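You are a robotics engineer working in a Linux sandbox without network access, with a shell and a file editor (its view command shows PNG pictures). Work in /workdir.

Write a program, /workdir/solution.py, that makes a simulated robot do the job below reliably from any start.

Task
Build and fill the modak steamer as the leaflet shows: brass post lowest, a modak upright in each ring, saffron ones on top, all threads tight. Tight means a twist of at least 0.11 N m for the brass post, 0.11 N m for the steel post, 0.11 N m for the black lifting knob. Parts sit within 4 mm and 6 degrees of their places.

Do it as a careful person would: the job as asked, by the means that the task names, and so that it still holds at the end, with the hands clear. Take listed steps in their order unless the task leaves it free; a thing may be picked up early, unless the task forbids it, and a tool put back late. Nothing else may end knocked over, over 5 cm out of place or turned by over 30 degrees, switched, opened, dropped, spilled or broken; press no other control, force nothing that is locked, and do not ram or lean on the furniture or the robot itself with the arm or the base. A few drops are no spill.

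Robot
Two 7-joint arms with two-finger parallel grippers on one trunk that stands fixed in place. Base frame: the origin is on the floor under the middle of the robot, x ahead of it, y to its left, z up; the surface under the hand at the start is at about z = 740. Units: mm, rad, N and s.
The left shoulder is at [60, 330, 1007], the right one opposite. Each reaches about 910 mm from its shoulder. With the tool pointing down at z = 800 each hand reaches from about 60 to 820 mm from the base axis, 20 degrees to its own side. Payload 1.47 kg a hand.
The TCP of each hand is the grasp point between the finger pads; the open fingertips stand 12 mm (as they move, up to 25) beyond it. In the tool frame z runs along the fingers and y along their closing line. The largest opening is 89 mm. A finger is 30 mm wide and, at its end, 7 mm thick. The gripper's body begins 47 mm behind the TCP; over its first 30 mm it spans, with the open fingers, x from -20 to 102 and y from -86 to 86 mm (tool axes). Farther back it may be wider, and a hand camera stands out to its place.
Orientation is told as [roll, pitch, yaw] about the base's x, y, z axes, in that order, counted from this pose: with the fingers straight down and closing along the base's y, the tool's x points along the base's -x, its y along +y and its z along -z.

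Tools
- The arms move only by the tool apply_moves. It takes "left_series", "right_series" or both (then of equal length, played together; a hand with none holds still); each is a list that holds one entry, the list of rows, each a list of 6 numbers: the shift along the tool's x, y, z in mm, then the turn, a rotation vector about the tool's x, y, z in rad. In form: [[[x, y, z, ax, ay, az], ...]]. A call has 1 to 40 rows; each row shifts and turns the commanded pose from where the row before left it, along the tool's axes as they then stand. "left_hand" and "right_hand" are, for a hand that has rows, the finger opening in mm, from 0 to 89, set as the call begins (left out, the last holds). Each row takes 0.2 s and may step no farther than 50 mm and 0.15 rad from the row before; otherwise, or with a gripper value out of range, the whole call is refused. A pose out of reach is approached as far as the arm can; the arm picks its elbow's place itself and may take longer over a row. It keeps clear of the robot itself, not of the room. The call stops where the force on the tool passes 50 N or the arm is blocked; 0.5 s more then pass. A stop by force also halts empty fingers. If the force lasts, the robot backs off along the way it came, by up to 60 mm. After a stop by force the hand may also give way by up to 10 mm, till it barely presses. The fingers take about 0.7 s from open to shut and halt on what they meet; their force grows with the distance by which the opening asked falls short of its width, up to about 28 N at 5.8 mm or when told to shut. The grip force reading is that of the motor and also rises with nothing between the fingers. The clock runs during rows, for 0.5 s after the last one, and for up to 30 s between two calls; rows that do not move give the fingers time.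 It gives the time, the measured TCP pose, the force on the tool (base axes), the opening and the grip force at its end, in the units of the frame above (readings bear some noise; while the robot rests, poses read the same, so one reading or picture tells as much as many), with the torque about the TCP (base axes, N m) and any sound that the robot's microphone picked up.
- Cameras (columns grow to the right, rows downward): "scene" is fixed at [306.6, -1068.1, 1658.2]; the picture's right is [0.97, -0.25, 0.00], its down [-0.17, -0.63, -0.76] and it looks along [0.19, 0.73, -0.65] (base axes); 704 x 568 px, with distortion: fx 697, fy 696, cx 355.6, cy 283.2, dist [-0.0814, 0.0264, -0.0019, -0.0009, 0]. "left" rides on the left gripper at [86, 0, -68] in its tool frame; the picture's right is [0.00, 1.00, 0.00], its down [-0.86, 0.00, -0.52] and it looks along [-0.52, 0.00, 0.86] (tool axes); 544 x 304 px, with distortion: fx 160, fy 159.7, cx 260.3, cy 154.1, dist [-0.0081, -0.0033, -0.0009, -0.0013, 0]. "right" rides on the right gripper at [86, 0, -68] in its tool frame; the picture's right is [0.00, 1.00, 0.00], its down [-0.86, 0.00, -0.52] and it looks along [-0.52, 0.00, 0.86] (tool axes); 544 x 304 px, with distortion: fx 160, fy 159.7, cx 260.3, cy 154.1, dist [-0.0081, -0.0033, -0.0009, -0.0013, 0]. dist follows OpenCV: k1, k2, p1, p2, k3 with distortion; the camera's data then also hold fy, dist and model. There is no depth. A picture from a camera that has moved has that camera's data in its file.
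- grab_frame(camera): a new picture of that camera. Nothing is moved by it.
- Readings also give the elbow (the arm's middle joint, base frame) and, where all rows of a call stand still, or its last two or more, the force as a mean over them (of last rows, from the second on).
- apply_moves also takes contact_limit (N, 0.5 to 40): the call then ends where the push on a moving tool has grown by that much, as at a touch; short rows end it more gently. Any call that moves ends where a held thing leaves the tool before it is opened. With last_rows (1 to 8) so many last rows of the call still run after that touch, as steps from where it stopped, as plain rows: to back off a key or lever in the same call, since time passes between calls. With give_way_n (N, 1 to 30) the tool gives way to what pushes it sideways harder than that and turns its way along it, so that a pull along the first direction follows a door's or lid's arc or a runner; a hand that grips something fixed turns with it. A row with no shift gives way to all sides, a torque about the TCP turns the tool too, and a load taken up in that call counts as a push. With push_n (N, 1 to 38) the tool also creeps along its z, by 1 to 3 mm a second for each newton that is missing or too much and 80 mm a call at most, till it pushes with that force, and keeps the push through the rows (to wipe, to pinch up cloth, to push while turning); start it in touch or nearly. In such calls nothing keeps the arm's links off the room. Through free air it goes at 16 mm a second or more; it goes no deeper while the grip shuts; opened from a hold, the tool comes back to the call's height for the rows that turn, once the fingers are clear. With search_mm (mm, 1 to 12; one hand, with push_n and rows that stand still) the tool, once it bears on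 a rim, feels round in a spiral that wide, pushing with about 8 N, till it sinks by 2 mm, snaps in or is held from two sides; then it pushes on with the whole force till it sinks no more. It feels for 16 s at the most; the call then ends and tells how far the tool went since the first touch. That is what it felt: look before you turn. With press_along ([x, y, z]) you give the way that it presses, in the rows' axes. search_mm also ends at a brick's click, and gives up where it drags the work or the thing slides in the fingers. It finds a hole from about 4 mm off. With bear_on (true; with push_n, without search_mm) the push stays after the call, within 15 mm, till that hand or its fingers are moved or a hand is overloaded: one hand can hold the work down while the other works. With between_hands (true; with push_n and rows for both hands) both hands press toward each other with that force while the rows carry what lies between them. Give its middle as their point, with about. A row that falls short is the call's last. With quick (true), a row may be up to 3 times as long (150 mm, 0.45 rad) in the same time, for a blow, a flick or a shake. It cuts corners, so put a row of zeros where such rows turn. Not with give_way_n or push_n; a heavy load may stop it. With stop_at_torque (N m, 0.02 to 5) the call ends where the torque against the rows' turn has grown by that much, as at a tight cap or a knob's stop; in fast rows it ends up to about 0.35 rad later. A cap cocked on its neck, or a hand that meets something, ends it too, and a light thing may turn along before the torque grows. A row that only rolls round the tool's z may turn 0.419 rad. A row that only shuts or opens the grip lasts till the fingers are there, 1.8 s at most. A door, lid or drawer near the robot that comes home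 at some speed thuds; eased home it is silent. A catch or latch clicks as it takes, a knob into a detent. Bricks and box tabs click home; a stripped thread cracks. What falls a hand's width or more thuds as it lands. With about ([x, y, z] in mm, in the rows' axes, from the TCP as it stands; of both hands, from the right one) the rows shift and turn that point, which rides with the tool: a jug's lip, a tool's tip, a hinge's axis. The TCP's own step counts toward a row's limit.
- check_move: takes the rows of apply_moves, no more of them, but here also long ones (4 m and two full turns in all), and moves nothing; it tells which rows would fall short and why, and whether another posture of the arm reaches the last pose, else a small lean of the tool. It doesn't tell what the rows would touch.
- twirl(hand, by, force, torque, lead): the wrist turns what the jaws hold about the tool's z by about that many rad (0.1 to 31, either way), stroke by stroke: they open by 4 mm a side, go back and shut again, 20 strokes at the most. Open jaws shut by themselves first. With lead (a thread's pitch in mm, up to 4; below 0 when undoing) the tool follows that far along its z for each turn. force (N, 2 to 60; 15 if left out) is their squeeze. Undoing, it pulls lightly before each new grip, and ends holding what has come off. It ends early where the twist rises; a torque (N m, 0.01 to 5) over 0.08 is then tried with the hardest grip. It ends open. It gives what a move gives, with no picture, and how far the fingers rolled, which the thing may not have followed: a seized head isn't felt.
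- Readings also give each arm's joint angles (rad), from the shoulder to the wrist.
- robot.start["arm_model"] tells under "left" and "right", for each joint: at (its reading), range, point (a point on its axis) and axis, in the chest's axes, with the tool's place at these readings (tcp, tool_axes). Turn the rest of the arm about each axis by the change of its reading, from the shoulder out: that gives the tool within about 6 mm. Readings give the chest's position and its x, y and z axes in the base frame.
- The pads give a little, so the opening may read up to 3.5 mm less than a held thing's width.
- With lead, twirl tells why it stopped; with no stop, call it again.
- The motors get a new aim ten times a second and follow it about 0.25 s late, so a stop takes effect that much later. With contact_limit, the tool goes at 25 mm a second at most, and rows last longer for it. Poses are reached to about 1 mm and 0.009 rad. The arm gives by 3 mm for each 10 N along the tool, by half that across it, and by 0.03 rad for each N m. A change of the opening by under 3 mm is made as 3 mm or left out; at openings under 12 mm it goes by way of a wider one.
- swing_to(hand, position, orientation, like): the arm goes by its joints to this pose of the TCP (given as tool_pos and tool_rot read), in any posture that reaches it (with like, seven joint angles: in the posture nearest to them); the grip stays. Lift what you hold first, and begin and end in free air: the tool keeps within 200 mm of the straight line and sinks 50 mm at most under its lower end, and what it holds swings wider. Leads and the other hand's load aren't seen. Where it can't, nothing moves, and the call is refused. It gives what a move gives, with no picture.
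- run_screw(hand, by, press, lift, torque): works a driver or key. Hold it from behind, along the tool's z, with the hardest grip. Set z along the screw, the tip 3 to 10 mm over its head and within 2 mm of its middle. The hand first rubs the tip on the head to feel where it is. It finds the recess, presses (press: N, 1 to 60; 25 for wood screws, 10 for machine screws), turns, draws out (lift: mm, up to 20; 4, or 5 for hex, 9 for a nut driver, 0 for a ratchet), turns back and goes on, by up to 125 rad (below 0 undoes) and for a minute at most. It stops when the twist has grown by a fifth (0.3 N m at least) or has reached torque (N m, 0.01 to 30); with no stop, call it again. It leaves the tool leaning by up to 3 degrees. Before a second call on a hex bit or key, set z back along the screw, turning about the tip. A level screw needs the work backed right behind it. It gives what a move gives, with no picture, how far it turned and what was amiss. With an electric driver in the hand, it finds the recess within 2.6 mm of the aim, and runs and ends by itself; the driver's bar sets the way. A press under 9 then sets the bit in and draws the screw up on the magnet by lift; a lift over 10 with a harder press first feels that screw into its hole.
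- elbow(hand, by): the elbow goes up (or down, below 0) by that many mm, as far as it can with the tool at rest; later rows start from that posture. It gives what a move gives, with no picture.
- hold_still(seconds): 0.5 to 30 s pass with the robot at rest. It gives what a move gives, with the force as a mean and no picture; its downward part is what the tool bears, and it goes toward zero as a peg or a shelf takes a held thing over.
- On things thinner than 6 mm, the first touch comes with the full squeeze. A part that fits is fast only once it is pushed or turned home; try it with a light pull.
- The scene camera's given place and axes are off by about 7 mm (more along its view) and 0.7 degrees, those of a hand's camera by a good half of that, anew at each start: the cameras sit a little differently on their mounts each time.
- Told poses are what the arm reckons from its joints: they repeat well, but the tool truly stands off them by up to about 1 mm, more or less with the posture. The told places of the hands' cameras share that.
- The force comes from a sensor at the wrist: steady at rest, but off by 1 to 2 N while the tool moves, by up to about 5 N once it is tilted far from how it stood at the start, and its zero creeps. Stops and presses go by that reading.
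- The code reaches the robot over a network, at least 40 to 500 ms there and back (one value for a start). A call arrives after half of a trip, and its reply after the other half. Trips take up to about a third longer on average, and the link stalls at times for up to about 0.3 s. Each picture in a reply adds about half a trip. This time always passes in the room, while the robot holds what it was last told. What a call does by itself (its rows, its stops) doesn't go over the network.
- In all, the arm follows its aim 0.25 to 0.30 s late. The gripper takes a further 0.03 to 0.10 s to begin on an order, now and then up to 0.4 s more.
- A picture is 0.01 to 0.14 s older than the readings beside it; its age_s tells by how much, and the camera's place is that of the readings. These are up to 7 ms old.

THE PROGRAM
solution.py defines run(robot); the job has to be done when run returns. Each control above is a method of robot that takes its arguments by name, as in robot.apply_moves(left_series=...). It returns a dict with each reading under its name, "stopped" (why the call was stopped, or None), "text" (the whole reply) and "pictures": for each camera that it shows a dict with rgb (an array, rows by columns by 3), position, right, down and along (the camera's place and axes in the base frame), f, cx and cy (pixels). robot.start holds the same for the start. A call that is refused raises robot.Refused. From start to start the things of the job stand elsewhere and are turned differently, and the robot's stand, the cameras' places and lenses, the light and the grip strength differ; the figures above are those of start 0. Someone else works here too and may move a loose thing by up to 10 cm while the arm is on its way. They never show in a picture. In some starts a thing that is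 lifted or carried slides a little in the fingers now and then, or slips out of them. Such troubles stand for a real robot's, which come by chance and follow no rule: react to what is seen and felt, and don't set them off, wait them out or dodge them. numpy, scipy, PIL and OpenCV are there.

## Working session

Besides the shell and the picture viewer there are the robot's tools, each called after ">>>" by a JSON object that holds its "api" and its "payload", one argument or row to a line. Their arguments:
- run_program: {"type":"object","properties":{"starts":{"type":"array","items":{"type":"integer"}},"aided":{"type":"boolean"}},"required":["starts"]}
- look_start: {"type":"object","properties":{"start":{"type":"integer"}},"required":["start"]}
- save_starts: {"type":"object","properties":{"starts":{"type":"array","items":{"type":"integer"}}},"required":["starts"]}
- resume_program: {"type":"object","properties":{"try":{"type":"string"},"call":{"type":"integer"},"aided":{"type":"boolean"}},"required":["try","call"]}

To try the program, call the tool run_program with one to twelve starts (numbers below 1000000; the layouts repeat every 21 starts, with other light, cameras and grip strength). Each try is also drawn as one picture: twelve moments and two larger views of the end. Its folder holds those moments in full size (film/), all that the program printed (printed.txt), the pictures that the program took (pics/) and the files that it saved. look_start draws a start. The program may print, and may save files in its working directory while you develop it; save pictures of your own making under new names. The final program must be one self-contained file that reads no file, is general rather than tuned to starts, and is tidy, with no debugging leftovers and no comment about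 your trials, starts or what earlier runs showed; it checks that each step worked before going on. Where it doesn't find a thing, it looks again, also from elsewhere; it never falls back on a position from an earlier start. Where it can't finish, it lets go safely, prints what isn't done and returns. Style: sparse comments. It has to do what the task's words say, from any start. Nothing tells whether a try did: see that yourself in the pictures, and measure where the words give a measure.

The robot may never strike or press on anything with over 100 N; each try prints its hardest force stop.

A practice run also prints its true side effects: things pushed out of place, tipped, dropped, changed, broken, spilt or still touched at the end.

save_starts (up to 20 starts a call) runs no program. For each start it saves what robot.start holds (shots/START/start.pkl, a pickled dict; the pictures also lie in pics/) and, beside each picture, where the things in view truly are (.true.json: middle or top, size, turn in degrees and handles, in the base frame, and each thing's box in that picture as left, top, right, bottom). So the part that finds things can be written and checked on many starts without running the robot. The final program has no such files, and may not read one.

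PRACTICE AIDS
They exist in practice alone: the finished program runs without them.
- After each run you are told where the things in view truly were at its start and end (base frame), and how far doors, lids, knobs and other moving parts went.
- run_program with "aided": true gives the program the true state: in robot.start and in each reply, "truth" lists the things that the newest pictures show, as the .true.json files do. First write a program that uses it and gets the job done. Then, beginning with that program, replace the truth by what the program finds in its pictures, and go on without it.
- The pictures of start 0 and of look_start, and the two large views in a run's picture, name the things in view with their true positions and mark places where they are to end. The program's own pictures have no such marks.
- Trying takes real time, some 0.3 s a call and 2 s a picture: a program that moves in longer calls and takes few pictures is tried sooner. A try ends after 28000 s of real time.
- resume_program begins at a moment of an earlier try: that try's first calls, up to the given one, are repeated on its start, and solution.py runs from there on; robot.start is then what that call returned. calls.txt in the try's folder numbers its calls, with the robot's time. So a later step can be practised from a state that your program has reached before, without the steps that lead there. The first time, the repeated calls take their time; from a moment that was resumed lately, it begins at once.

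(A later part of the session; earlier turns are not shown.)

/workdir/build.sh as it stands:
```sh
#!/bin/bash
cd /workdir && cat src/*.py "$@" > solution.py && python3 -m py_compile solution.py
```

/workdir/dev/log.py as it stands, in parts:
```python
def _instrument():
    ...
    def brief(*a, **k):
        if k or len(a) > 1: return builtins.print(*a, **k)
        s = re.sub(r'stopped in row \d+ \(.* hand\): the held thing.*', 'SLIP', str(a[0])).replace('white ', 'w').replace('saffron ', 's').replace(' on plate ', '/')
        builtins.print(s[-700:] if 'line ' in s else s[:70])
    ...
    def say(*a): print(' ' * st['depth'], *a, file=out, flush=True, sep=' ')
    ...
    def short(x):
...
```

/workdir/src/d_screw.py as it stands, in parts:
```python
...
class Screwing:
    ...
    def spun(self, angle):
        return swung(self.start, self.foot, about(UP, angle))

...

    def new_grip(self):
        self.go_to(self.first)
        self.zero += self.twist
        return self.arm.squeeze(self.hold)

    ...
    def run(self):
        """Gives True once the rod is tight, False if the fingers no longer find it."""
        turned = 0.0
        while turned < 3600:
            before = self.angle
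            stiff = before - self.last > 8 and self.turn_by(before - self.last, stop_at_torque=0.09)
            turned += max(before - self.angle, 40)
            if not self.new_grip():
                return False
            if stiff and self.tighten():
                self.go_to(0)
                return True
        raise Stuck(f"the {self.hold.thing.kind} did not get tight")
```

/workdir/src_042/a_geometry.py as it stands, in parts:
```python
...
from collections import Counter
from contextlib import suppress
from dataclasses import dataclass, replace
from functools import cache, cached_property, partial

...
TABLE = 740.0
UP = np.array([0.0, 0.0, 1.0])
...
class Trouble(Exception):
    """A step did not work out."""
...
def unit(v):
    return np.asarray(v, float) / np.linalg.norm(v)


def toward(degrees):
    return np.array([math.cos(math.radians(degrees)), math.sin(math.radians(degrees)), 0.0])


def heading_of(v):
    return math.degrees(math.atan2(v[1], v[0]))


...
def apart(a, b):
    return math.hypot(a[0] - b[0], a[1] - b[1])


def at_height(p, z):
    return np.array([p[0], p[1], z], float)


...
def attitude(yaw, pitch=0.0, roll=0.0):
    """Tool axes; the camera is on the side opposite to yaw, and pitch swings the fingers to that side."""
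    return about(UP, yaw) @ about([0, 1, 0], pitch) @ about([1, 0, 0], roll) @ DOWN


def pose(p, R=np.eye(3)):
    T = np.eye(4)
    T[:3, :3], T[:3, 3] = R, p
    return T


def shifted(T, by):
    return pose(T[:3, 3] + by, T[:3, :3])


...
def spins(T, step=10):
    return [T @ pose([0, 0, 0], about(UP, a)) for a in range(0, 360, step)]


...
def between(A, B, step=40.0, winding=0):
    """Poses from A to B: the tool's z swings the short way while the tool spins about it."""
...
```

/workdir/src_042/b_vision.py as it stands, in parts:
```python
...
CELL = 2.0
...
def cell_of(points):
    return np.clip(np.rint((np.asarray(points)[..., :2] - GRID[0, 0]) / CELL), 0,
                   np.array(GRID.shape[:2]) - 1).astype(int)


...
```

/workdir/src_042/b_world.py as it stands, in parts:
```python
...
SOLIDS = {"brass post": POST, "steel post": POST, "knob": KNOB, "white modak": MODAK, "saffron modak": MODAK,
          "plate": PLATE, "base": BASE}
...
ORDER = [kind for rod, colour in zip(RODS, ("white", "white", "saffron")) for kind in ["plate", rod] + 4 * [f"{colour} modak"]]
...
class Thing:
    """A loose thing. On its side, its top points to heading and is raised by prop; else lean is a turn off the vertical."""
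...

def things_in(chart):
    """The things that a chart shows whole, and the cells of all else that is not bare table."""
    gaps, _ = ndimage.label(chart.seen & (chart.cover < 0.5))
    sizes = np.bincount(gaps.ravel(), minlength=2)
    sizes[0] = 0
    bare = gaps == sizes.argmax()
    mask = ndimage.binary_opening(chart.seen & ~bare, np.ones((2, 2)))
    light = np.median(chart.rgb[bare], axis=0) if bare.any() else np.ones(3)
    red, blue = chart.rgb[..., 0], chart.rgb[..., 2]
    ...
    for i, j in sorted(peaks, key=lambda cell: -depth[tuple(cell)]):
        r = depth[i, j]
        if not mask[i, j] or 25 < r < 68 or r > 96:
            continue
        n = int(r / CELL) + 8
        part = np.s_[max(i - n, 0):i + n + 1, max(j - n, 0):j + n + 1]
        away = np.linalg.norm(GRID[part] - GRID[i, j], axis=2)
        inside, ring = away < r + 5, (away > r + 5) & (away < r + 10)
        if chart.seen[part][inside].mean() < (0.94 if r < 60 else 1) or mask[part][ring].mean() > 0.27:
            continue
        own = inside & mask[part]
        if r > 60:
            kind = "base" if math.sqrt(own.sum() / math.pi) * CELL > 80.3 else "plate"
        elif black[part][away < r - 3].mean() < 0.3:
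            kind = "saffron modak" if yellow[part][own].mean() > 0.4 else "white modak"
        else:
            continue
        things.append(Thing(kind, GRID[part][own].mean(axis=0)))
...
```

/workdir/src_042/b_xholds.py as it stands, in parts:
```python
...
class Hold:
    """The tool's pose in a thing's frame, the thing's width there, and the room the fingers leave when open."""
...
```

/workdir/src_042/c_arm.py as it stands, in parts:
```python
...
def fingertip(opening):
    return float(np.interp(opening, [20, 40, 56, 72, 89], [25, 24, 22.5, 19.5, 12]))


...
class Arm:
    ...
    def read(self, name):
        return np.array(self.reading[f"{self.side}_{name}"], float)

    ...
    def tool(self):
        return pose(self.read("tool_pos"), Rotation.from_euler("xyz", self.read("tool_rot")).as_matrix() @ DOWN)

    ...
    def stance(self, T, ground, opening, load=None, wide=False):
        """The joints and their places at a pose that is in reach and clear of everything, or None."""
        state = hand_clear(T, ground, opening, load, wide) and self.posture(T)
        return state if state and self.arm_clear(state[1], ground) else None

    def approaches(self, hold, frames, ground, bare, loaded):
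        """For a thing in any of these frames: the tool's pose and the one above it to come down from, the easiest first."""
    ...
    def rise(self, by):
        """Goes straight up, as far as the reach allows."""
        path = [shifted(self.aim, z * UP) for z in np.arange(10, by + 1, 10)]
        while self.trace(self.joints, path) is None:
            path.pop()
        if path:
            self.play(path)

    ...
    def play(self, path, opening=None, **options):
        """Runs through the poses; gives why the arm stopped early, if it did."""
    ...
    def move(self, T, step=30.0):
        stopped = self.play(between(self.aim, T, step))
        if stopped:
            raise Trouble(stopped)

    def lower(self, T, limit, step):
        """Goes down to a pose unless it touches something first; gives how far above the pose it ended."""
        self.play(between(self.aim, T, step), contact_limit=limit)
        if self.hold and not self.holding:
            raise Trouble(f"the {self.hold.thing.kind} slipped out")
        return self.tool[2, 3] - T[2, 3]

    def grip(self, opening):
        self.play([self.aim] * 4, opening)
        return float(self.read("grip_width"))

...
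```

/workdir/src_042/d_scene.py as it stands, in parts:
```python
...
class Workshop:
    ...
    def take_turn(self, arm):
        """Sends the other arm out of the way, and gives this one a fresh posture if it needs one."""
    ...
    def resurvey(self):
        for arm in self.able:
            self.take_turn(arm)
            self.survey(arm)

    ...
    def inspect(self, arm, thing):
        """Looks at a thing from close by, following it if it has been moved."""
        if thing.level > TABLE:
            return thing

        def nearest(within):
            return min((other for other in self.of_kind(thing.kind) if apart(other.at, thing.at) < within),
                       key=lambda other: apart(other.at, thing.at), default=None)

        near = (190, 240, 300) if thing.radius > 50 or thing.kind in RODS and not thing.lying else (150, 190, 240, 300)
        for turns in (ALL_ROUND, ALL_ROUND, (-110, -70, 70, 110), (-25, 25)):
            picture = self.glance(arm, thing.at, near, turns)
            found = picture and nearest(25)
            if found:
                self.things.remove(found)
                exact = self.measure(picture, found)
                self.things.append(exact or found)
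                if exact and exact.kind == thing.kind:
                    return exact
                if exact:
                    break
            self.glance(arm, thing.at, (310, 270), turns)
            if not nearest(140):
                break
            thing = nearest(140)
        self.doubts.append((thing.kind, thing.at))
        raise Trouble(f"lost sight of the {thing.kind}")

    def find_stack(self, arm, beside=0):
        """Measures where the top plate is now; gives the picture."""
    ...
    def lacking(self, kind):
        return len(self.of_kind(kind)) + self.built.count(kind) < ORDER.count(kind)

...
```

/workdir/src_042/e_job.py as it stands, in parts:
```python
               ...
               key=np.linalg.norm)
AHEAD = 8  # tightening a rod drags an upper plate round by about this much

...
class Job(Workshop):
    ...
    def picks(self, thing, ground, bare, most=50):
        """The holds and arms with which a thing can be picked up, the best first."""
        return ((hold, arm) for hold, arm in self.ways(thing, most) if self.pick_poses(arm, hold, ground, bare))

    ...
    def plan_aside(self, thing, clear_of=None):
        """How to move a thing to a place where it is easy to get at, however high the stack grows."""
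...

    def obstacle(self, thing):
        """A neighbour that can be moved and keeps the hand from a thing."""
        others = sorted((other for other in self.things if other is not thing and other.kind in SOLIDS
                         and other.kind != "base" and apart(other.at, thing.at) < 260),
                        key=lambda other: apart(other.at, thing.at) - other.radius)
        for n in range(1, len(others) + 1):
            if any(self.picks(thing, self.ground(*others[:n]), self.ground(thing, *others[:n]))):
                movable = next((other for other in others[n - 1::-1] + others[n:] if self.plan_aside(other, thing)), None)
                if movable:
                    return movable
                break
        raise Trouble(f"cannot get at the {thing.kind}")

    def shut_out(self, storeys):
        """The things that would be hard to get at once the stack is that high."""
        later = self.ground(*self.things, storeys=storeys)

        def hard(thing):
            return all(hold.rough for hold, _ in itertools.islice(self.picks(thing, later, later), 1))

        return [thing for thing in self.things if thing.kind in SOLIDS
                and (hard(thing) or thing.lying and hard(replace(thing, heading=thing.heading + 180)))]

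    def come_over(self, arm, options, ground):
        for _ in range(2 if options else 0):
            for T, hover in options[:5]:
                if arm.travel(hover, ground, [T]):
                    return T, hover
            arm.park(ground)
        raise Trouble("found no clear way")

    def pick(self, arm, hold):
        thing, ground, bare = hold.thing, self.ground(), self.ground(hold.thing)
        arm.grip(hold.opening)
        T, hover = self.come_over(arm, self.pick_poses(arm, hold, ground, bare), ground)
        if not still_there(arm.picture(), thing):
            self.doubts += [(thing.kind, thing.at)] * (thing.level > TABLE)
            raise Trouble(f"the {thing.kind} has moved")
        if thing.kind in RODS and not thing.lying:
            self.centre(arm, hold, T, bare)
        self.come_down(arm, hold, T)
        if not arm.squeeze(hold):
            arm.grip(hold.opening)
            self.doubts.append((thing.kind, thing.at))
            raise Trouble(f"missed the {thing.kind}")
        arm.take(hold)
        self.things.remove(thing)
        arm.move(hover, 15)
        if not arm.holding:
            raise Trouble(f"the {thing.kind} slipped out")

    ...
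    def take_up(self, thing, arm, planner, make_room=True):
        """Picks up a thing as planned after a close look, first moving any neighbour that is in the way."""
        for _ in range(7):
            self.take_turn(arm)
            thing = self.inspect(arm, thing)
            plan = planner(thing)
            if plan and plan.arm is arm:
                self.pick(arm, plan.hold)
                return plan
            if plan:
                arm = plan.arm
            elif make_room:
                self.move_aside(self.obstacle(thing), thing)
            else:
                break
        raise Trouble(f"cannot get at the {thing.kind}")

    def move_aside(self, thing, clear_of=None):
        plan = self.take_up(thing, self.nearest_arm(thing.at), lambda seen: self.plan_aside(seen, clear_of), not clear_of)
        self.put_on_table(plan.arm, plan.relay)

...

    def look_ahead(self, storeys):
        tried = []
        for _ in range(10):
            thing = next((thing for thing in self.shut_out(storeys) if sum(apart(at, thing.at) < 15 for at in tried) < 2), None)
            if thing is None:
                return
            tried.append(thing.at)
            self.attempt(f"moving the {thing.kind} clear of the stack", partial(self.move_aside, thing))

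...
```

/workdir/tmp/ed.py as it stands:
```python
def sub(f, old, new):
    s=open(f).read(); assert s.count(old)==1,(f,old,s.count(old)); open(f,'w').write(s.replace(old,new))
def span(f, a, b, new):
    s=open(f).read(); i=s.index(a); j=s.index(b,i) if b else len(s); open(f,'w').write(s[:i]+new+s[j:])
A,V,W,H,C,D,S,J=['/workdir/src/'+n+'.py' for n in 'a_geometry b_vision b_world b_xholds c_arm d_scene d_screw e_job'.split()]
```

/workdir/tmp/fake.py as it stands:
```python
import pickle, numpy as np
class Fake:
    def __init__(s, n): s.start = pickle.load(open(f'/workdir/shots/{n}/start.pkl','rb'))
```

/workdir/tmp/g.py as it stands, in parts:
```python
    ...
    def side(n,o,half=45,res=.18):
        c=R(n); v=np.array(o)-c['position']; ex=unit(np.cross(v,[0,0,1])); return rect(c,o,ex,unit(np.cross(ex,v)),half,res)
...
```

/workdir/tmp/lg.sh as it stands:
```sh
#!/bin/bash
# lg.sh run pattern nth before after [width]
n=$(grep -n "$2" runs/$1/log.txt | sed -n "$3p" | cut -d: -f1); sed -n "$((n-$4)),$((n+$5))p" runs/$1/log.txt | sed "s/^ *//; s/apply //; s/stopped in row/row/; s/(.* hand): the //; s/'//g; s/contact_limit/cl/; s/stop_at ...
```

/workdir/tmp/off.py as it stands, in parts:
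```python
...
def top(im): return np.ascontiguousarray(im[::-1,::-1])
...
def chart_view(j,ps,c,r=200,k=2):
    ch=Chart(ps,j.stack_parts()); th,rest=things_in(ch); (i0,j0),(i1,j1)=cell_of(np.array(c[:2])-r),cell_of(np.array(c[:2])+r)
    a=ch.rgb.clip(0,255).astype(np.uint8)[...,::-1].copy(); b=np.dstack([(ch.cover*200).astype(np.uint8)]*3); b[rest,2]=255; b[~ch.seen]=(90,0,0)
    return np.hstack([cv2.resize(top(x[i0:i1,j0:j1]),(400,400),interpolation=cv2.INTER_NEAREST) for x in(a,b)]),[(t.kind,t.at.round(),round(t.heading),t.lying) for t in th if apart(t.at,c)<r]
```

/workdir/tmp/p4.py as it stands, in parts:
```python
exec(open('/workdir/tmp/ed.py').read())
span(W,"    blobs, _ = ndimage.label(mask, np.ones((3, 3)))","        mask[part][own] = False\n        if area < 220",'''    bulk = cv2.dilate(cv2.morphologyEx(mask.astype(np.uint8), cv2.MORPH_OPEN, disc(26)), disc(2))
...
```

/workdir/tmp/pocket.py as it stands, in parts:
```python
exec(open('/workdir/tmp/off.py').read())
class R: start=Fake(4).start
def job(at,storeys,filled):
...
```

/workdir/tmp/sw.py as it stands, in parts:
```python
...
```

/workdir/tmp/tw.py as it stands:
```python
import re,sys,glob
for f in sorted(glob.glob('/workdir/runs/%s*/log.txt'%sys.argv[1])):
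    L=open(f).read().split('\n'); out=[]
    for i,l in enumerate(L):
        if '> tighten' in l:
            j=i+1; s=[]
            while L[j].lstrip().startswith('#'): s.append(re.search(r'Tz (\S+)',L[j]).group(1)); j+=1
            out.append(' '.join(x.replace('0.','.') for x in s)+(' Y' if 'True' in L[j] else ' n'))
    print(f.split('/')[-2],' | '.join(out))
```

View /workdir/tmp/o.png

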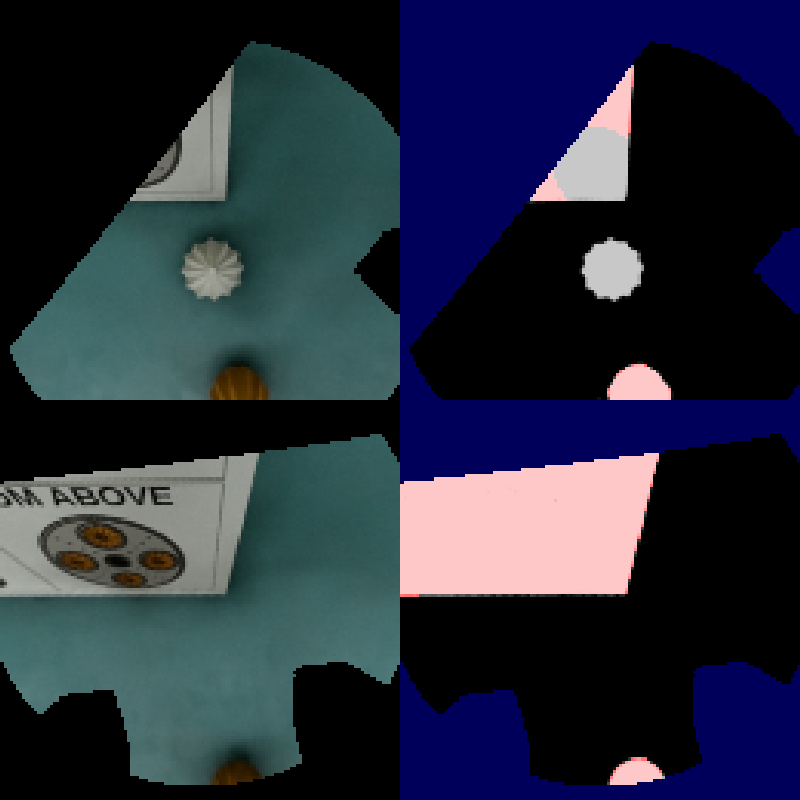

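```bash
cd /workdir; python3 - <<'E'
exec(open('/workdir/tmp/ed.py').read())
sub(W,'def things_in(chart):','def things_in(chart, scenery):')
sub(W,'''        if chart.seen[part][inside].mean() < (0.94 if r < 60 else 1) or mask[part][ring].mean() > 0.27:
''','''        taken = np.where(chart.seen[part], mask[part], scenery[part])
        if chart.seen[part][inside].mean() < (0.94 if r < 60 else 1) or taken[ring].mean() > 0.27:
''')
sub(D,'things_in(chart)','things_in(chart, self.scenery)')
sub('/workdir/tmp/off.py','things_in(ch)','things_in(ch,j.scenery)')
sub(S,'''    def new_grip(self):''','''    def follow_axis(self):
        """Half a turn about a point off the rod's axis pulls the hand aside by twice the error."""
        by = 0.4 * at_height(self.arm.tool[:3, 3] - self.spun(self.angle)[:3, 3], 0)
        self.start, self.foot = shifted(self.start, by), self.foot + by

    def new_grip(self):''')
sub(S,'''            turned += max(before - self.angle, 40)
''','''            turned += max(before - self.angle, 40)
            if before - self.angle > 150:
                self.follow_axis()
''')
sub(S,'while turned < 3600','while turned < 5400')
sub(J,'''            self.doubts += [(thing.kind, thing.at)] * (thing.level > TABLE)
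''','''            self.doubts.append((thing.kind, thing.at))
''')
sub(J,'''        return [thing for thing in self.things if thing.kind in SOLIDS
''','''        return [thing for thing in self.things if thing.kind in ORDER[len(self.built):]
''')
sub(J,'''    def look_ahead(self, storeys):
        tried = []
''','''    def look_ahead(self, storeys):
        if any(self.lacking(kind) for kind in ORDER):
            self.resurvey()
        tried = []
''')
span(J,'    def obstacle(self, thing):','    def shut_out(','''    def obstacle(self, thing):
        """A neighbour that can be moved and keeps the hand from a thing, or None."""
        others = sorted((other for other in self.things if other is not thing and other.kind in ORDER
                         and apart(other.at, thing.at) < 260),
                        key=lambda other: apart(other.at, thing.at) - other.radius)
        for n in range(1, len(others) + 1):
            if any(self.picks(thing, self.ground(*others[:n]), self.ground(thing, *others[:n]))):
                return next((other for other in others[n - 1::-1] + others[n:] if self.plan_aside(other, thing)), None)
        return None

    def with_top(self, top):
        other = copy(self)
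        other.top = top
        return other

    def shuts_in(self, thing):
        """Whether the stack keeps the hand from a thing."""
        ground = self.ground(*self.things)
        return not any(self.picks(thing, ground, ground))

    def pushes(self, thing):
        """Ways to slide the stack till a thing can be got at: the arm, its poses beside the base and above, and the shift."""
        base, ground, rest = Thing("base", self.top[:2, 3]), self.ground(), self.with_top(None).ground()
        room = cv2.distanceTransform((rest.heights == 0).astype(np.uint8), cv2.DIST_L2, 5) * CELL
        for distance, pitch, arm in itertools.product((35, 60, 85), (27, 33), self.able):
            R = attitude(180, -pitch)
            corner = np.array([PUSH_FROM, 0, TABLE + 3 + 30 * math.sin(math.radians(pitch))])
            hold = Hold(base, pose(corner - TABLE * UP - R @ [-15, 0, fingertip(60)], R), 60, 0)
            for T, hover in arm.approaches(hold, spins(base.frame, 15), ground, ground, False):
                shift = distance * unit(at_height(base.at - T[:2, 3], 0))
                way = base.at + np.linspace(0.3, 1, 5)[:, None] * shift[:2]
                if (room[tuple(cell_of(way).T)].min() > 88 and arm.stance(shifted(T, shift + PUSH_GAP * unit(shift)), rest, 60)
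                        and not self.with_top(shifted(self.top, shift)).shuts_in(thing)):
                    yield arm, T, hover, shift

    def push_stack(self, thing):
        """Slides the stack gently by its base, if that is the only way to get at a thing."""
        if self.top is None or self.strays or apart(thing.at, self.top[:3, 3]) > 220 or not self.shuts_in(thing):
            return
        for arm, T, hover, shift in itertools.islice(self.pushes(thing), 1):
            self.take_turn(arm)
            arm.grip(60)
            self.come_over(arm, [(T, hover)], self.ground())
            if arm.lower(T, 3, 5) > 3:
                raise Trouble("the fingers met something")
            arm.play(between(arm.aim, shifted(T, shift + PUSH_GAP * unit(shift)), 3), contact_limit=20)
            arm.move(shifted(arm.aim, -20 * unit(shift)), 10)
            self.top = shifted(self.top, at_height(arm.tool[:3, 3] - T[:3, 3], 0))
            arm.rise(hover[2, 3] - T[2, 3])
            self.find_stack(arm)

''')
sub(J,'''            elif make_room:
                self.move_aside(self.obstacle(thing), thing)
            else:
                break
''','''            elif not make_room:
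                break
            elif obstacle := self.obstacle(thing):
                self.move_aside(obstacle, thing)
            else:
                self.push_stack(thing)
                break
''')
sub(J,'''AHEAD = 8 ''','''PUSH_FROM, PUSH_GAP = 97, 20
AHEAD = 8 ''')
sub(A,'from contextlib import suppress\n','from contextlib import suppress\nfrom copy import copy\n')
E
cat > tmp/pk2.py <<'E'
exec(open('/workdir/tmp/pocket.py').read().split("if __name__")[0])
rng=np.random.default_rng(int(sys.argv[1]))
for at in eval(sys.argv[2]):
  for st in (2,3):
    j=job(at,st,3); out=[]; t0=time.time()
    for k in range(14):
        r,a=rng.uniform(106,150),rng.uniform(-50,50); kind=rng.choice(['white modak','white modak','knob']); m=Thing(kind,np.array(at)+(r+15*(kind=='knob'))*toward(a)[:2],rng.uniform(0,360),kind=='knob' or rng.random()<.5); j.things=[m]
        if j.ground(m).maps[10][tuple(cell_of(m.at))]>0 or not j.shuts_in(m): continue
        f=next(j.pushes(m),None)
        out.append('%s%s%d/%d:'%(kind[0],'_'*m.lying,r,a)+('NONE' if f is None else '%s%d@%d'%(f[0].side[0],round(np.linalg.norm(f[3])),heading_of(f[3]))))
    print(at,st,*out,'%.0fs'%(time.time()-t0),flush=True)
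E
OMP_NUM_THREADS=1 python3 tmp/pk2.py 1 "[(628,98),(620,250)]" > tmp/p1.txt 2>&1 & OMP_NUM_THREADS=1 python3 tmp/pk2.py 2 "[(620,-60),(700,90)]" > tmp/p2.txt 2>&1; wait; cat tmp/p1.txt tmp/p2.txt
```

```text
(628, 98) 2 k_107/25:l35@-105 w_140/-19:l35@59 k_129/-22:l35@59 w108/14:l35@-105 w112/31:l35@-105 w114/30:l35@-105 3s
(628, 98) 3 w_106/14:l35@-105 k_115/13:l35@-105 w115/33:l35@-105 k_113/-12:l35@59 w_113/-10:l60@-119 w134/-6:l60@-105 k_141/-15:l35@59 w_149/-25:l35@59 w_117/26:l35@-105 k_124/16:l35@-105 15s
(620, 250) 2 k_109/-1:l35@-105 w111/0:l35@90 w123/-20:l35@90 k_114/-10:l35@90 3s
(620, 250) 3 w122/0:l35@-105 w_118/24:l35@-105 w117/34:l35@-105 k_133/-13:l35@90 k_125/-12:l35@90 w111/-27:l35@90 w148/4:l35@90 w_131/-34:l35@90 4s
(620, -60) 2 w117/-20:r35@104 w_118/15:l35@-105 w135/-7:r35@104 w136/-10:r35@104 k_126/19:l35@-105 w114/38:l35@-90 w134/-9:r35@104 w_127/19:l35@-105 6s
(620, -60) 3 w113/10:l35@-105 w110/-4:l60@-105 k_128/43:l35@-90 k_133/0:r35@119 k_115/18:l35@-105 k_149/-5:r35@104 k_108/-11:r35@104 w_106/-35:r35@90 w119/11:l35@-105 w108/-29:r35@104 w108/-31:r35@104 10s
(700, 90) 2 w_133/-41:l35@45 w125/30:l35@-90 k_140/-9:r85@90 k_148/-45:l35@45 w_130/21:l35@-90 w110/-49:l35@45 w_115/-24:l85@59 w121/19:l35@-105 w_133/19:l60@-90 w112/-10:r85@90 k_124/-20:r85@90 w_112/1:l85@-90 48s
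(700, 90) 3 w_146/23:l35@-90 k_108/32:l60@-105 k_106/28:l35@-90 k_117/21:l35@-90 w_109/24:l60@-90 w121/-30:r35@74 w_133/-21:r60@74 k_135/23:l60@-90 k_125/9:l85@-90 k_149/-25:r35@74 w_125/-26:l60@59 w109/-34:r35@74 37s
```

```bash
cd /workdir; cat > dev/e21.py <<'E'


def _inject():
    la, add = Job.look_ahead, Job.add
    def look_ahead(self, storeys):
        self.resurvey = lambda: None
        try: la(self, storeys)
        finally: del self.resurvey
    Job.look_ahead = look_ahead
    done = []
    def add2(self, kind):
        if len(self.built) in (13, 16) and len(self.built) not in done and abs(self.top[1, 3] - 98) > 25 + 0 * len(done):
            done.append(len(self.built))
            for k in range(2):
                ghost = Thing('white modak', self.top[:2, 3] + 110 * toward(-5)[:2]); before = self.top[:2, 3].copy()
                if len(self.built) == 16:
                    ps = Job.pushes
                    self.pushes = lambda t: (c for c in ps(self, t) if np.linalg.norm(c[3]) > 80)
                self.push_stack(ghost); print('pushed ' + str(before.round()) + str(self.top[:2, 3].round()))
                break
        add(self, kind)
    Job.add = add2
    ps = Job.push_stack
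    def push_stack(self, thing):
        say('> push_stack', short(thing)); ps(self, thing); say('< push_stack', short(self.top))
    Job.push_stack = push_stack


_inject()
E
./build.sh dev/log.py dev/e21.py; OMP_NUM_THREADS=1 timeout 550 python3 tmp/mock.py 7 1 4 9 | cut -c1-260
```

```text
1 8 Lpl0|Rbr_42 Lbr0|R29|L0|R15|R8|Lpl0|Rst_e0 Rst_42 Lst0|R29|R22|R22 L0|R42 L0|Lpl0|Lkn_36 Lkn8|L15|L15|L0|L8 | calls 374 pics 85 rows 3142 25s
4 11 Lpl0|Lbr_42 Lbr0|L0|L0|L0|R0|Lpl0|Rst_42 Lst0|L8|R8|R15|R15|Lpl0|Rkn_36 Lkn0|L8|L0|L8|L0 | calls 336 pics 77 rows 2886 19s
9 16 Lpl0|Rbr_0 Rbr_42 Lbr0|L0|L0|L0|L0|Lpl0|Rst_42 Lst0|L22|L0|L8|R22|Lpl0|Rkn_36 Lkn0|L8|L0|L0|L22 | calls 346 pics 79 rows 2986 20s
```

>>> {"api": "run_program", "payload": {
  "starts": [46,48]
}}

```text
start 46: the program ran to its end; ended at 1510 s after 677 calls; force stops 0; side effects: none; picture: runs/045_start46/film.png
truly, at the start (base frame, mm): steamer base middle [629.0, 101.0, 763.0], turned -91.0 degrees; steamer plate middle [541.0, 329.0, 747.0], turned -86.0 degrees; white modak middle [646.0, -109.0, 761.0], turned -165.0 degrees; white modak middle [796.0, -79.0, 761.0], turned 76.0 degrees; white modak middle [397.0, -130.0, 761.0], turned -74.0 degrees; white modak middle [558.0, -79.0, 761.0], turned -132.0 degrees; steamer plate middle [681.0, 586.0, 747.0], turned 132.0 degrees; white modak middle [439.0, 195.0, 761.0], turned -70.0 degrees; white modak middle [733.0, -149.0, 761.0], turned 2.0 degrees; white modak middle [645.0, -209.0, 761.0], turned -128.0 degrees; white modak middle [733.0, -64.0, 761.0], turned -178.0 degrees; steamer plate middle [770.0, 327.0, 747.0], turned -35.0 degrees; saffron modak middle [482.0, -27.0, 761.0], turned 30.0 degrees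; saffron modak middle [404.0, 36.0, 761.0], turned -59.0 degrees; saffron modak middle [556.0, -197.0, 761.0], turned 120.0 degrees; saffron modak middle [474.0, -258.0, 761.0], turned -51.0 degrees
truly, at the end (base frame, mm): steamer base middle [632.0, 99.0, 763.0], turned -95.0 degrees; steamer plate middle [632.0, 98.0, 779.0], turned 176.0 degrees; white modak middle [683.0, 101.0, 857.0], turned -115.0 degrees; white modak middle [582.0, 96.0, 857.0], turned 60.0 degrees; white modak middle [683.0, 94.0, 796.0], turned -24.0 degrees; white modak middle [629.0, 48.0, 796.0], turned 172.0 degrees; steamer plate middle [632.0, 98.0, 840.0], turned 3.0 degrees; white modak middle [636.0, 147.0, 796.0], turned -144.0 degrees; white modak middle [628.0, 150.0, 857.0], turned 79.0 degrees; white modak middle [581.0, 103.0, 796.0], turned -143.0 degrees; white modak middle [634.0, 49.0, 857.0], turned -105.0 degrees; steamer plate middle [632.0, 100.0, 901.0], turned -179.0 degrees; saffron modak middle [633.0, 50.0, 918.0], turned -8.0 degrees; saffron modak middle [631.0, 151.0, 918.0], turned -108.0 degrees; saffron modak middle [581.0, 99.0, 918.0], turned 106.0 degrees; saffron modak middle [684.0, 100.0, 918.0], turned 4.0 degrees
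the steamer is built and filled
calls 677 pics 124 t 1509.6

start 48: the program ran to its end; ended at 1741 s after 817 calls; force stops 0; side effects: none; picture: runs/045_start48/film.png
truly, at the start (base frame, mm): steamer base middle [620.0, 0.0, 763.0], turned -90.0 degrees; steamer plate middle [546.0, 209.0, 747.0], turned -6.0 degrees; white modak middle [647.0, -164.0, 761.0], turned 33.0 degrees; white modak middle [400.0, -28.0, 761.0], turned -95.0 degrees; white modak middle [560.0, -213.0, 761.0], turned 10.0 degrees; white modak middle [742.0, -343.0, 761.0], turned 85.0 degrees; steamer plate middle [618.0, 467.0, 747.0], turned -93.0 degrees; white modak middle [473.0, -118.0, 761.0], turned 40.0 degrees; white modak middle [774.0, -206.0, 761.0], turned -39.0 degrees; white modak middle [814.0, -98.0, 761.0], turned 123.0 degrees; white modak middle [661.0, -293.0, 761.0], turned -53.0 degrees; steamer plate middle [781.0, 228.0, 747.0], turned -40.0 degrees; saffron modak middle [539.0, -129.0, 761.0], turned -173.0 degrees; saffron modak middle [584.0, -301.0, 761.0], turned 165.0 degrees; saffron modak middle [399.0, -230.0, 761.0], turned 52.0 degrees; saffron modak middle [694.0, -452.0, 761.0], turned 63.0 degrees
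truly, at the end (base frame, mm): steamer base middle [597.0, -48.0, 763.0], turned -92.0 degrees; steamer plate middle [598.0, -48.0, 779.0], turned 87.0 degrees; white modak middle [597.0, -97.0, 796.0], turned 104.0 degrees; white modak middle [647.0, -49.0, 796.0], turned -48.0 degrees; white modak middle [549.0, -44.0, 796.0], turned -6.0 degrees; steamer plate middle [597.0, -48.0, 840.0], turned -102.0 degrees; white modak middle [589.0, -97.0, 857.0], turned 30.0 degrees; white modak middle [549.0, -35.0, 857.0], turned 103.0 degrees; white modak middle [647.0, -57.0, 857.0], turned -68.0 degrees; steamer plate middle [597.0, -48.0, 901.0], turned -101.0 degrees; saffron modak middle [607.0, 3.0, 918.0], turned 150.0 degrees; saffron modak middle [590.0, -97.0, 918.0], turned -119.0 degrees; saffron modak middle [648.0, -57.0, 918.0], turned 99.0 degrees; saffron modak middle [549.0, -38.0, 918.0], turned 64.0 degrees; brass post middle [597.0, -48.0, 811.0], turned 32.0 degrees; steel post middle [597.0, -48.0, 872.0], turned 158.0 degrees
brass post: SLIP
brass post: SLIP
pushed [624.  -2.][617.  28.]
pushed [617.  28.][598. -47.]
the steamer is built and filled
calls 817 pics 165 t 1741.3
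```

```bash
cd /workdir; tmp/lg.sh 045_start48 "> push_stack" 1 0 14 140; tmp/lg.sh 045_start48 "> push_stack" 2 0 18 140; grep -c push_stack runs/045_start46/log.txt; grep -n "modak@72[0-9].[0-9],[12]" runs/045_start46/log.txt | grep -v fit | head -5; python3 tmp/sw.py 045; python3 tmp/tw.py 045
```

```text
> push_stack white modak@733.4,-11.2 h0
> park .
#615 l 16 [375.6, 576.4, 1070.9] F [-0.8, -0.1, -0.1] w 88.8 0.0 t1255 
#616 swing l 0 {hand: left} [375.5, 576.3, 1070.2] F [-0.9, 0.2, 0.1] w 88.8 0.0 t1256 
#617 r 4 {h: 60.0} [375.6, -576.6, 1069.6] F [0.0, -0.6, -0.1] w 60.1 0.0 t1258 
#618 r 16 [653.4, -115.8, 823.2] F [1.0, -1.1, -0.3] w 60.1 0.0 t1262 
#619 r 11 {cl: 3} [654.1, -116.9, 770.2] F [0.7, -1.2, -0.2] w 60.1 0.0 t1265 
#620 r 19 {cl: 20} [641.1, -66.1, 769.8] F [1.3, -3.9, -0.1] w 60.3 0.5 t1269 
#621 r 2 [644.6, -82.5, 770.2] F [0.6, -0.9, -0.2] w 60.1 0.0 t1270 
#622 r 5 [645.0, -83.7, 820.7] F [1.0, -1.0, -0.3] w 60.1 0.1 t1272 
> find_stack right
#623 r 4 {h: 89.0} [645.1, -83.4, 820.1] F [0.8, -1.0, -0.5] w 88.8 0.2 t1274 
#624 r 14 [575.5, 91.3, 970.7] F [-0.7, -1.1, -0.4] w 88.8 0.0 t1278 
#625 pic 142
holes (34, T[616.6 27.75 895.2 ][ 0. 0. 87.])
> push_stack white modak@727.0,18.4 h0
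#766 l 4 {h: 60.0} [598.0, 94.3, 969.9] F [-0.1, -0.1, -0.6] w 60.1 0.1 t1635 
#767 l 28 [648.6, 144.2, 822.1] F [0.0, 0.7, -0.8] w 60.1 0.1 t1642 
#768 l 11 {cl: 3} [649.1, 144.6, 769.4] F [0.3, 0.1, -1.0] w 60.1 0.0 t1644 
#769 l 36 {cl: 20} [622.8, 46.1, 770.1] F [1.7, 3.7, -1.5] w 60.3 0.8 t1652 
#770 l 2 [626.9, 62.4, 770.5] F [0.3, 0.5, -0.8] w 60.1 0.0 t1653 
#771 l 5 [626.5, 62.7, 820.5] F [0.4, 0.3, -1.0] w 60.1 0.0 t1655 
> find_stack left
#772 l 4 {h: 89.0} [626.4, 62.7, 820.5] F [0.1, 0.3, -1.0] w 88.8 0.0 t1657 
#773 l 23 [527.6, -65.0, 970.6] F [-0.8, -0.3, -0.2] w 88.8 0.1 t1662 
#774 pic 157
holes (21, T[598.33 -47.13 895.2 ][ 0. 0. 79.4])
< find_stack .
top T[598.33 -47.13 895.2 ][ 0. 0. 79.4]
< push_stack T[598.33 -47.13 895.2 ][ 0. 0. 79.4]
> add_modak saffron modak
> clear_plate
> fetch saffron modak .
> plan saffron modak@583.9,-299.6 h0 .
0
045_start46 n8 peck1 tilt0 off1.2 F2.2 | n8 peck1 tilt0 off0.7 F1.7 | n12 peck4 tilt0 off1.6 F1.2
045_start48 n8 peck6 tilt0 off0.8 F2.7 | n8 peck3 tilt0 off0.5 F2.5 | n11 peck4 tilt0 off0.5 F1.6
045_start46 .22 .26 .26 Y | .15 .21 .21 Y | .13 -.02 .05 .06 n | .17 .23 .21 Y
045_start48 .18 .21 .25 Y | .12 .17 .21 .18 .22 .29 Y | .15 .22 .17 .17 .22 .23 Y
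```

View /workdir/runs/045_start48/film.png

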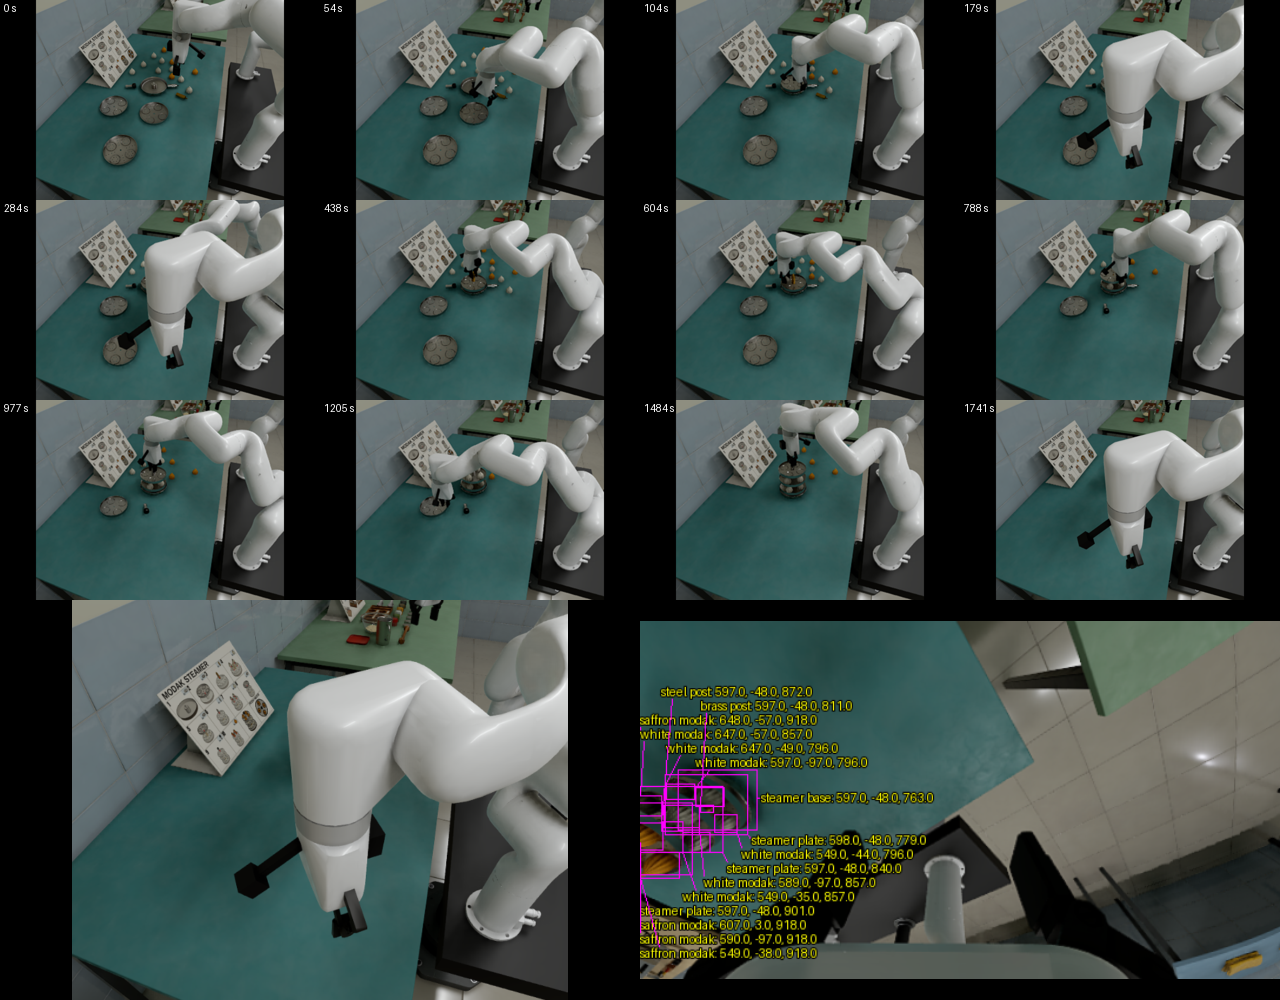

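```bash
cd /workdir; tmp/lg.sh 042_start48 "!! the plate rests" 1 26 3 150; echo; tmp/lg.sh 042_start48 "!! the plate rests" 3 22 1 150
```

```text
#45 l 4 {h: 0.0} [606.2, 257.7, 771.1] F [0.2, -0.4, -0.2] w 3.2 23.2 t77 
#46 l 2 [605.6, 258.7, 796.8] F [-0.1, -0.5, -2.2] w 3.2 23.3 t78 
< fetch left
> plate_in_hand left
#47 pic 19
holes (39, T[548.77 211.98 763.38][ 2. -1.5 -5.7])
< plate_in_hand T[548.77 211.98 763.38][ 2. -1.5 -5.7]
> inspect left base@621.7,1.3 h0
#48 l 9 [604.1, 68.7, 857.5] F [0.1, -0.1, -2.3] w 3.6 24.2 t81 
#49 pic 20
holes None
fit base@620.9,2.3 h0 0.003
< inspect base@623.9,-0.4 h0
#50 l 18 [570.4, 52.1, 828.5] F [0.3, -0.4, -1.7] w 3.6 23.6 t86 
> plate_in_hand left
#51 pic 21
holes (39, T[624.24 -0.8 789.78][ 3.5 -3.2 89.9])
< plate_in_hand T[624.24 -0.8 789.78][ 3.5 -3.2 89.9]
#52 l 1 [567.4, 55.2, 831.1] F [0.0, -0.7, -1.9] w 3.6 23.8 t88 
> seat left T[567.89 54.42 804.42][ 7.1 0.1 -135.2] . 7
#53 l 2 {cl: 3} [568.0, 54.3, 824.0] F [-0.4, -0.5, -1.8] w 3.6 23.9 t89 
#54 l 23 {cl: 2.5} [567.8, 54.2, 810.5] F [-0.8, 0.1, -0.4] w 3.2 23.0 t92 STOP row 16 force on the tool changed by as much as was asked; the commande
> plate_in_hand left
#55 pic 22
holes (38, T[623.98 -1.53 787.27][-4.9 5.1 89.7])
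< plate_in_hand T[623.98 -1.53 787.27][-4.9 5.1 89.7]
!! the plate rests on the stud
> recover
#56 l 5 [567.8, 54.5, 860.1] F [-0.1, 0.3, -2.3] w 3.2 23.8 t95 
> put_back left
sed: invalid option -- '2'
Usage: sed [OPTION]... {script-only-if-no-other-script} [input-file]...

  -n, --quiet, --silent
                 suppress automatic printing of pattern space
      --debug
                 annotate program execution
  -e script, --expression=script
                 add the script to the commands to be executed
  -f script-file, --file=script-file
                 add the contents of script-file to the commands to be executed
  --follow-symlinks
                 follow symlinks when processing in place
  -i[SUFFIX], --in-place[=SUFFIX]
                 edit files in place (makes backup if SUFFIX supplied)
  -l N, --line-length=N
                 specify the desired line-wrap length for the 'l' command
  --posix
                 disable all GNU extensions.
  -E, -r, --regexp-extended
                 use extended regular expressions in the script
                 (for portability use POSIX -E).
  -s, --separate
                 consider files as separate rather than as a single,
                 continuous long stream.
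      --sandbox
                 operate in sandbox mode (disable e/r/w commands).
  -u, --unbuffered
                 load minimal amounts of data from the input files and flush
                 the output buffers more often
  -z, --null-data
                 separate lines by NUL characters
      --help     display this help and exit
      --version  output version information and exit

If no -e, --expression, -f, or --file option is given, then the first
non-option argument is taken as the sed script to interpret.  All
remaining arguments are names of input files; if no input files are
specified, then the standard input is read.

GNU sed home page: <https://www.gnu.org/software/sed/>.
General help using GNU software: <https://www.gnu.org/gethelp/>.
```

```bash
cd /workdir; n=$(grep -n "!! the knob did not" runs/042_start45/log.txt | head -1 | cut -d: -f1); sed -n "$((n-100)),$((n+3))p" runs/042_start45/log.txt | grep -v "apply . [12] " | sed "s/^ *//; s/apply //; s/stopped in row/row/; s/(.* hand): the //; s/'//g; s/contact_limit/cl/; s/  */ /g; s/ Tz [-0-9.]*//; s/left_hand\|right_hand/h/" | cut -c1-105; grep -n "top T" runs/042_start45/log.txt | tail -14 | head -6
```

```text
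> let_go left T[ 489.29 -153.34 844.64][ -0. -49. 30.]
#542 l 4 {h: 47.0} [488.7, -153.4, 800.2] F [-0.1, -0.9, -0.3] w 46.4 0.0 t1298 
#543 l 3 [489.1, -153.1, 844.6] F [0.2, -0.9, 0.0] w 46.4 0.1 t1300 
> plan knob@502.0,-146.0 h0 .
< plan plan(left tilt 0 w30 -> None)
> inspect left knob@502.0,-146.0 h0
#544 l 4 {h: 89.0} [488.6, -153.5, 844.6] F [0.0, -0.9, -0.1] w 88.8 0.1 t1302 
#545 l 17 [504.0, -76.9, 857.3] F [0.1, 0.2, -0.2] w 88.8 0.1 t1306 
#546 pic 109
fit knob@502.9,-144.5 h0 0.033
fit knob@516.7,-145.9 h-190 lying 0.542
fit knob@503.3,-127.0 h-94 lying 0.398
< inspect knob@502.9,-144.5 h0
> plan knob@502.9,-144.5 h0 .
< plan plan(left tilt 0 w30 -> None)
> pick left hold(knob@502.9,-144.5 h0 w30)
#547 l 4 {h: 45.0} [504.0, -77.0, 857.4] F [0.0, 0.2, -0.4] w 45.1 0.1 t1309 
#548 l 9 [502.8, -144.1, 841.7] F [0.1, 0.4, -0.2] w 45.1 0.0 t1312 
#549 pic 110
> centre left hold(knob@502.9,-144.5 h0 w30) T[ 502.93 -144.48 804.5 ][ 0. 0. 133.] .
#550 l 13 [502.9, -144.5, 841.6] F [-0.4, 0.1, -0.1] w 45.1 0.1 t1316 
#551 l 8 {cl: 3} [502.7, -144.2, 804.0] F [-0.2, 0.4, -0.2] w 45.1 0.0 t1319 
#552 l 4 {h: 0.0} [502.7, -144.3, 804.5] F [-0.3, 0.2, 0.0] w 31.6 28.1 t1321 
#553 l 4 {h: 45.0} [502.7, -144.2, 804.5] F [-0.2, 0.5, -0.3] w 45.1 0.1 t1323 
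#554 l 13 [502.8, -144.2, 805.4] F [-0.2, 0.2, -0.5] w 45.1 0.0 t1326 
#556 l 4 {h: 0.0} [502.8, -144.3, 805.4] F [-0.4, 0.8, 2.0] w 31.6 27.7 t1329 
#557 l 3 [502.8, -144.1, 840.8] F [0.0, 0.2, -1.4] w 31.6 28.0 t1331 
< fetch left
> find_stack left
#558 l 9 [507.3, -4.1, 970.0] F [-0.1, 0.3, -1.2] w 31.6 27.4 t1334 
#559 pic 111
holes (38, T[616.77 65.73 895.2 ][ 0. 0. 14.])
< find_stack .
top T[616.77 65.73 895.2 ][ 0. 0. 14.]
#560 l 9 [617.0, 66.1, 998.5] F [-0.1, 0.2, -0.9] w 31.6 27.4 t1337 
> seat left T[616.77 65.73 961.3 ][ 0. 0. 154.] . 3.3
#561 l 5 {cl: 3} [616.6, 66.0, 977.1] F [-0.3, 0.4, -0.7] w 31.6 27.9 t1339 
#562 l 19 {cl: 2.5} [616.5, 65.0, 968.5] F [0.9, -2.0, -0.6] w 31.6 27.7 t1342 STOP row 11 force on the t
#565 l 19 {cl: 2.5} [613.8, 59.4, 973.4] F [-0.1, 0.4, 0.1] w 31.6 27.9 t1347 STOP row 7 force on the too
#568 l 21 {cl: 2.5} [616.6, 65.7, 973.2] F [0.3, 0.3, -0.1] w 31.6 27.7 t1352 STOP row 9 force on the too
#571 l 21 {cl: 2.5} [617.0, 66.9, 973.2] F [0.0, 0.2, -0.1] w 31.6 28.1 t1357 STOP row 9 force on the too
#574 l 21 {cl: 2.5} [617.2, 64.4, 973.3] F [0.1, 0.3, 0.2] w 31.6 27.8 t1362 STOP row 8 force on the tool
#577 l 21 {cl: 2.5} [615.9, 65.9, 973.1] F [0.1, 0.3, 0.0] w 31.6 27.9 t1367 STOP row 9 force on the tool
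#580 l 21 {cl: 2.5} [615.8, 64.6, 973.2] F [0.1, -0.1, 0.2] w 31.6 28.0 t1372 STOP row 9 force on the too
#583 l 20 {cl: 2.5} [617.7, 66.8, 973.3] F [-0.1, 0.2, 0.2] w 31.6 27.3 t1377 STOP row 9 force on the too
#586 l 21 {cl: 2.5} [618.4, 66.0, 973.1] F [0.2, 0.1, 0.2] w 31.6 28.3 t1382 STOP row 9 force on the tool
#589 l 21 {cl: 2.5} [614.3, 67.4, 971.6] F [-0.4, 0.7, -0.3] w 31.6 28.0 t1387 STOP row 10 force on the t
#592 l 21 {cl: 2.5} [615.3, 63.8, 973.2] F [-0.1, 0.3, 0.3] w 31.6 27.3 t1392 STOP row 9 force on the too
#595 l 21 {cl: 2.5} [615.8, 68.6, 972.4] F [-0.4, 0.1, 0.0] w 31.6 28.1 t1397 STOP row 9 force on the too
#598 l 21 {cl: 2.5} [617.8, 63.1, 973.4] F [0.2, 0.1, 0.3] w 31.6 27.8 t1402 STOP row 9 force on the tool
#601 l 21 {cl: 2.5} [618.8, 67.3, 973.1] F [0.0, 0.0, 0.1] w 31.6 27.8 t1407 STOP row 8 force on the tool
#604 l 21 {cl: 2.5} [618.7, 64.4, 973.2] F [0.5, 0.1, 0.4] w 31.6 27.7 t1412 STOP row 9 force on the tool
#607 l 21 {cl: 2.5} [615.2, 67.8, 971.7] F [-0.8, 0.1, -0.5] w 31.6 27.7 t1418 STOP row 10 force on the t
#610 l 21 {cl: 2.5} [617.9, 63.2, 973.3] F [-0.1, -0.1, 0.5] w 31.6 28.0 t1422 STOP row 9 force on the to
#613 l 21 {cl: 2.5} [614.6, 65.8, 973.3] F [0.1, 0.0, 0.1] w 31.6 27.8 t1428 STOP row 8 force on the tool
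#616 l 21 {cl: 2.5} [615.8, 63.1, 973.4] F [-0.2, -0.2, 0.3] w 31.6 28.3 t1432 STOP row 8 force on the to
#619 l 21 {cl: 2.5} [618.7, 68.0, 973.2] F [0.0, 0.2, -0.1] w 31.6 27.9 t1438 STOP row 9 force on the too
#622 l 21 {cl: 2.5} [619.3, 65.7, 973.2] F [0.2, -0.3, 0.0] w 31.6 27.5 t1443 STOP row 9 force on the too
!! the knob did not go over the stud
!! the knob did not go over the stud
> recover
#624 l 5 [619.2, 65.7, 1032.8] F [0.3, 0.0, -0.6] w 31.6 27.9 t1446 
869:    top T[616.72  63.26 833.6 ][0.  0.  6.1]
884:     top T[617.67  64.5  833.6 ][0.  0.  6.2]
925:    top T[617.83  65.59 833.6 ][0.  0.  6.1]
1054:    top T[616.77  65.73 895.2 ][ 0.  0. 14.]
1181:    top T[614.06  69.29 895.2 ][ 0.   0.  10.9]
1277:    top T[614.77  69.5  895.2 ][0.  0.  0.6]
```

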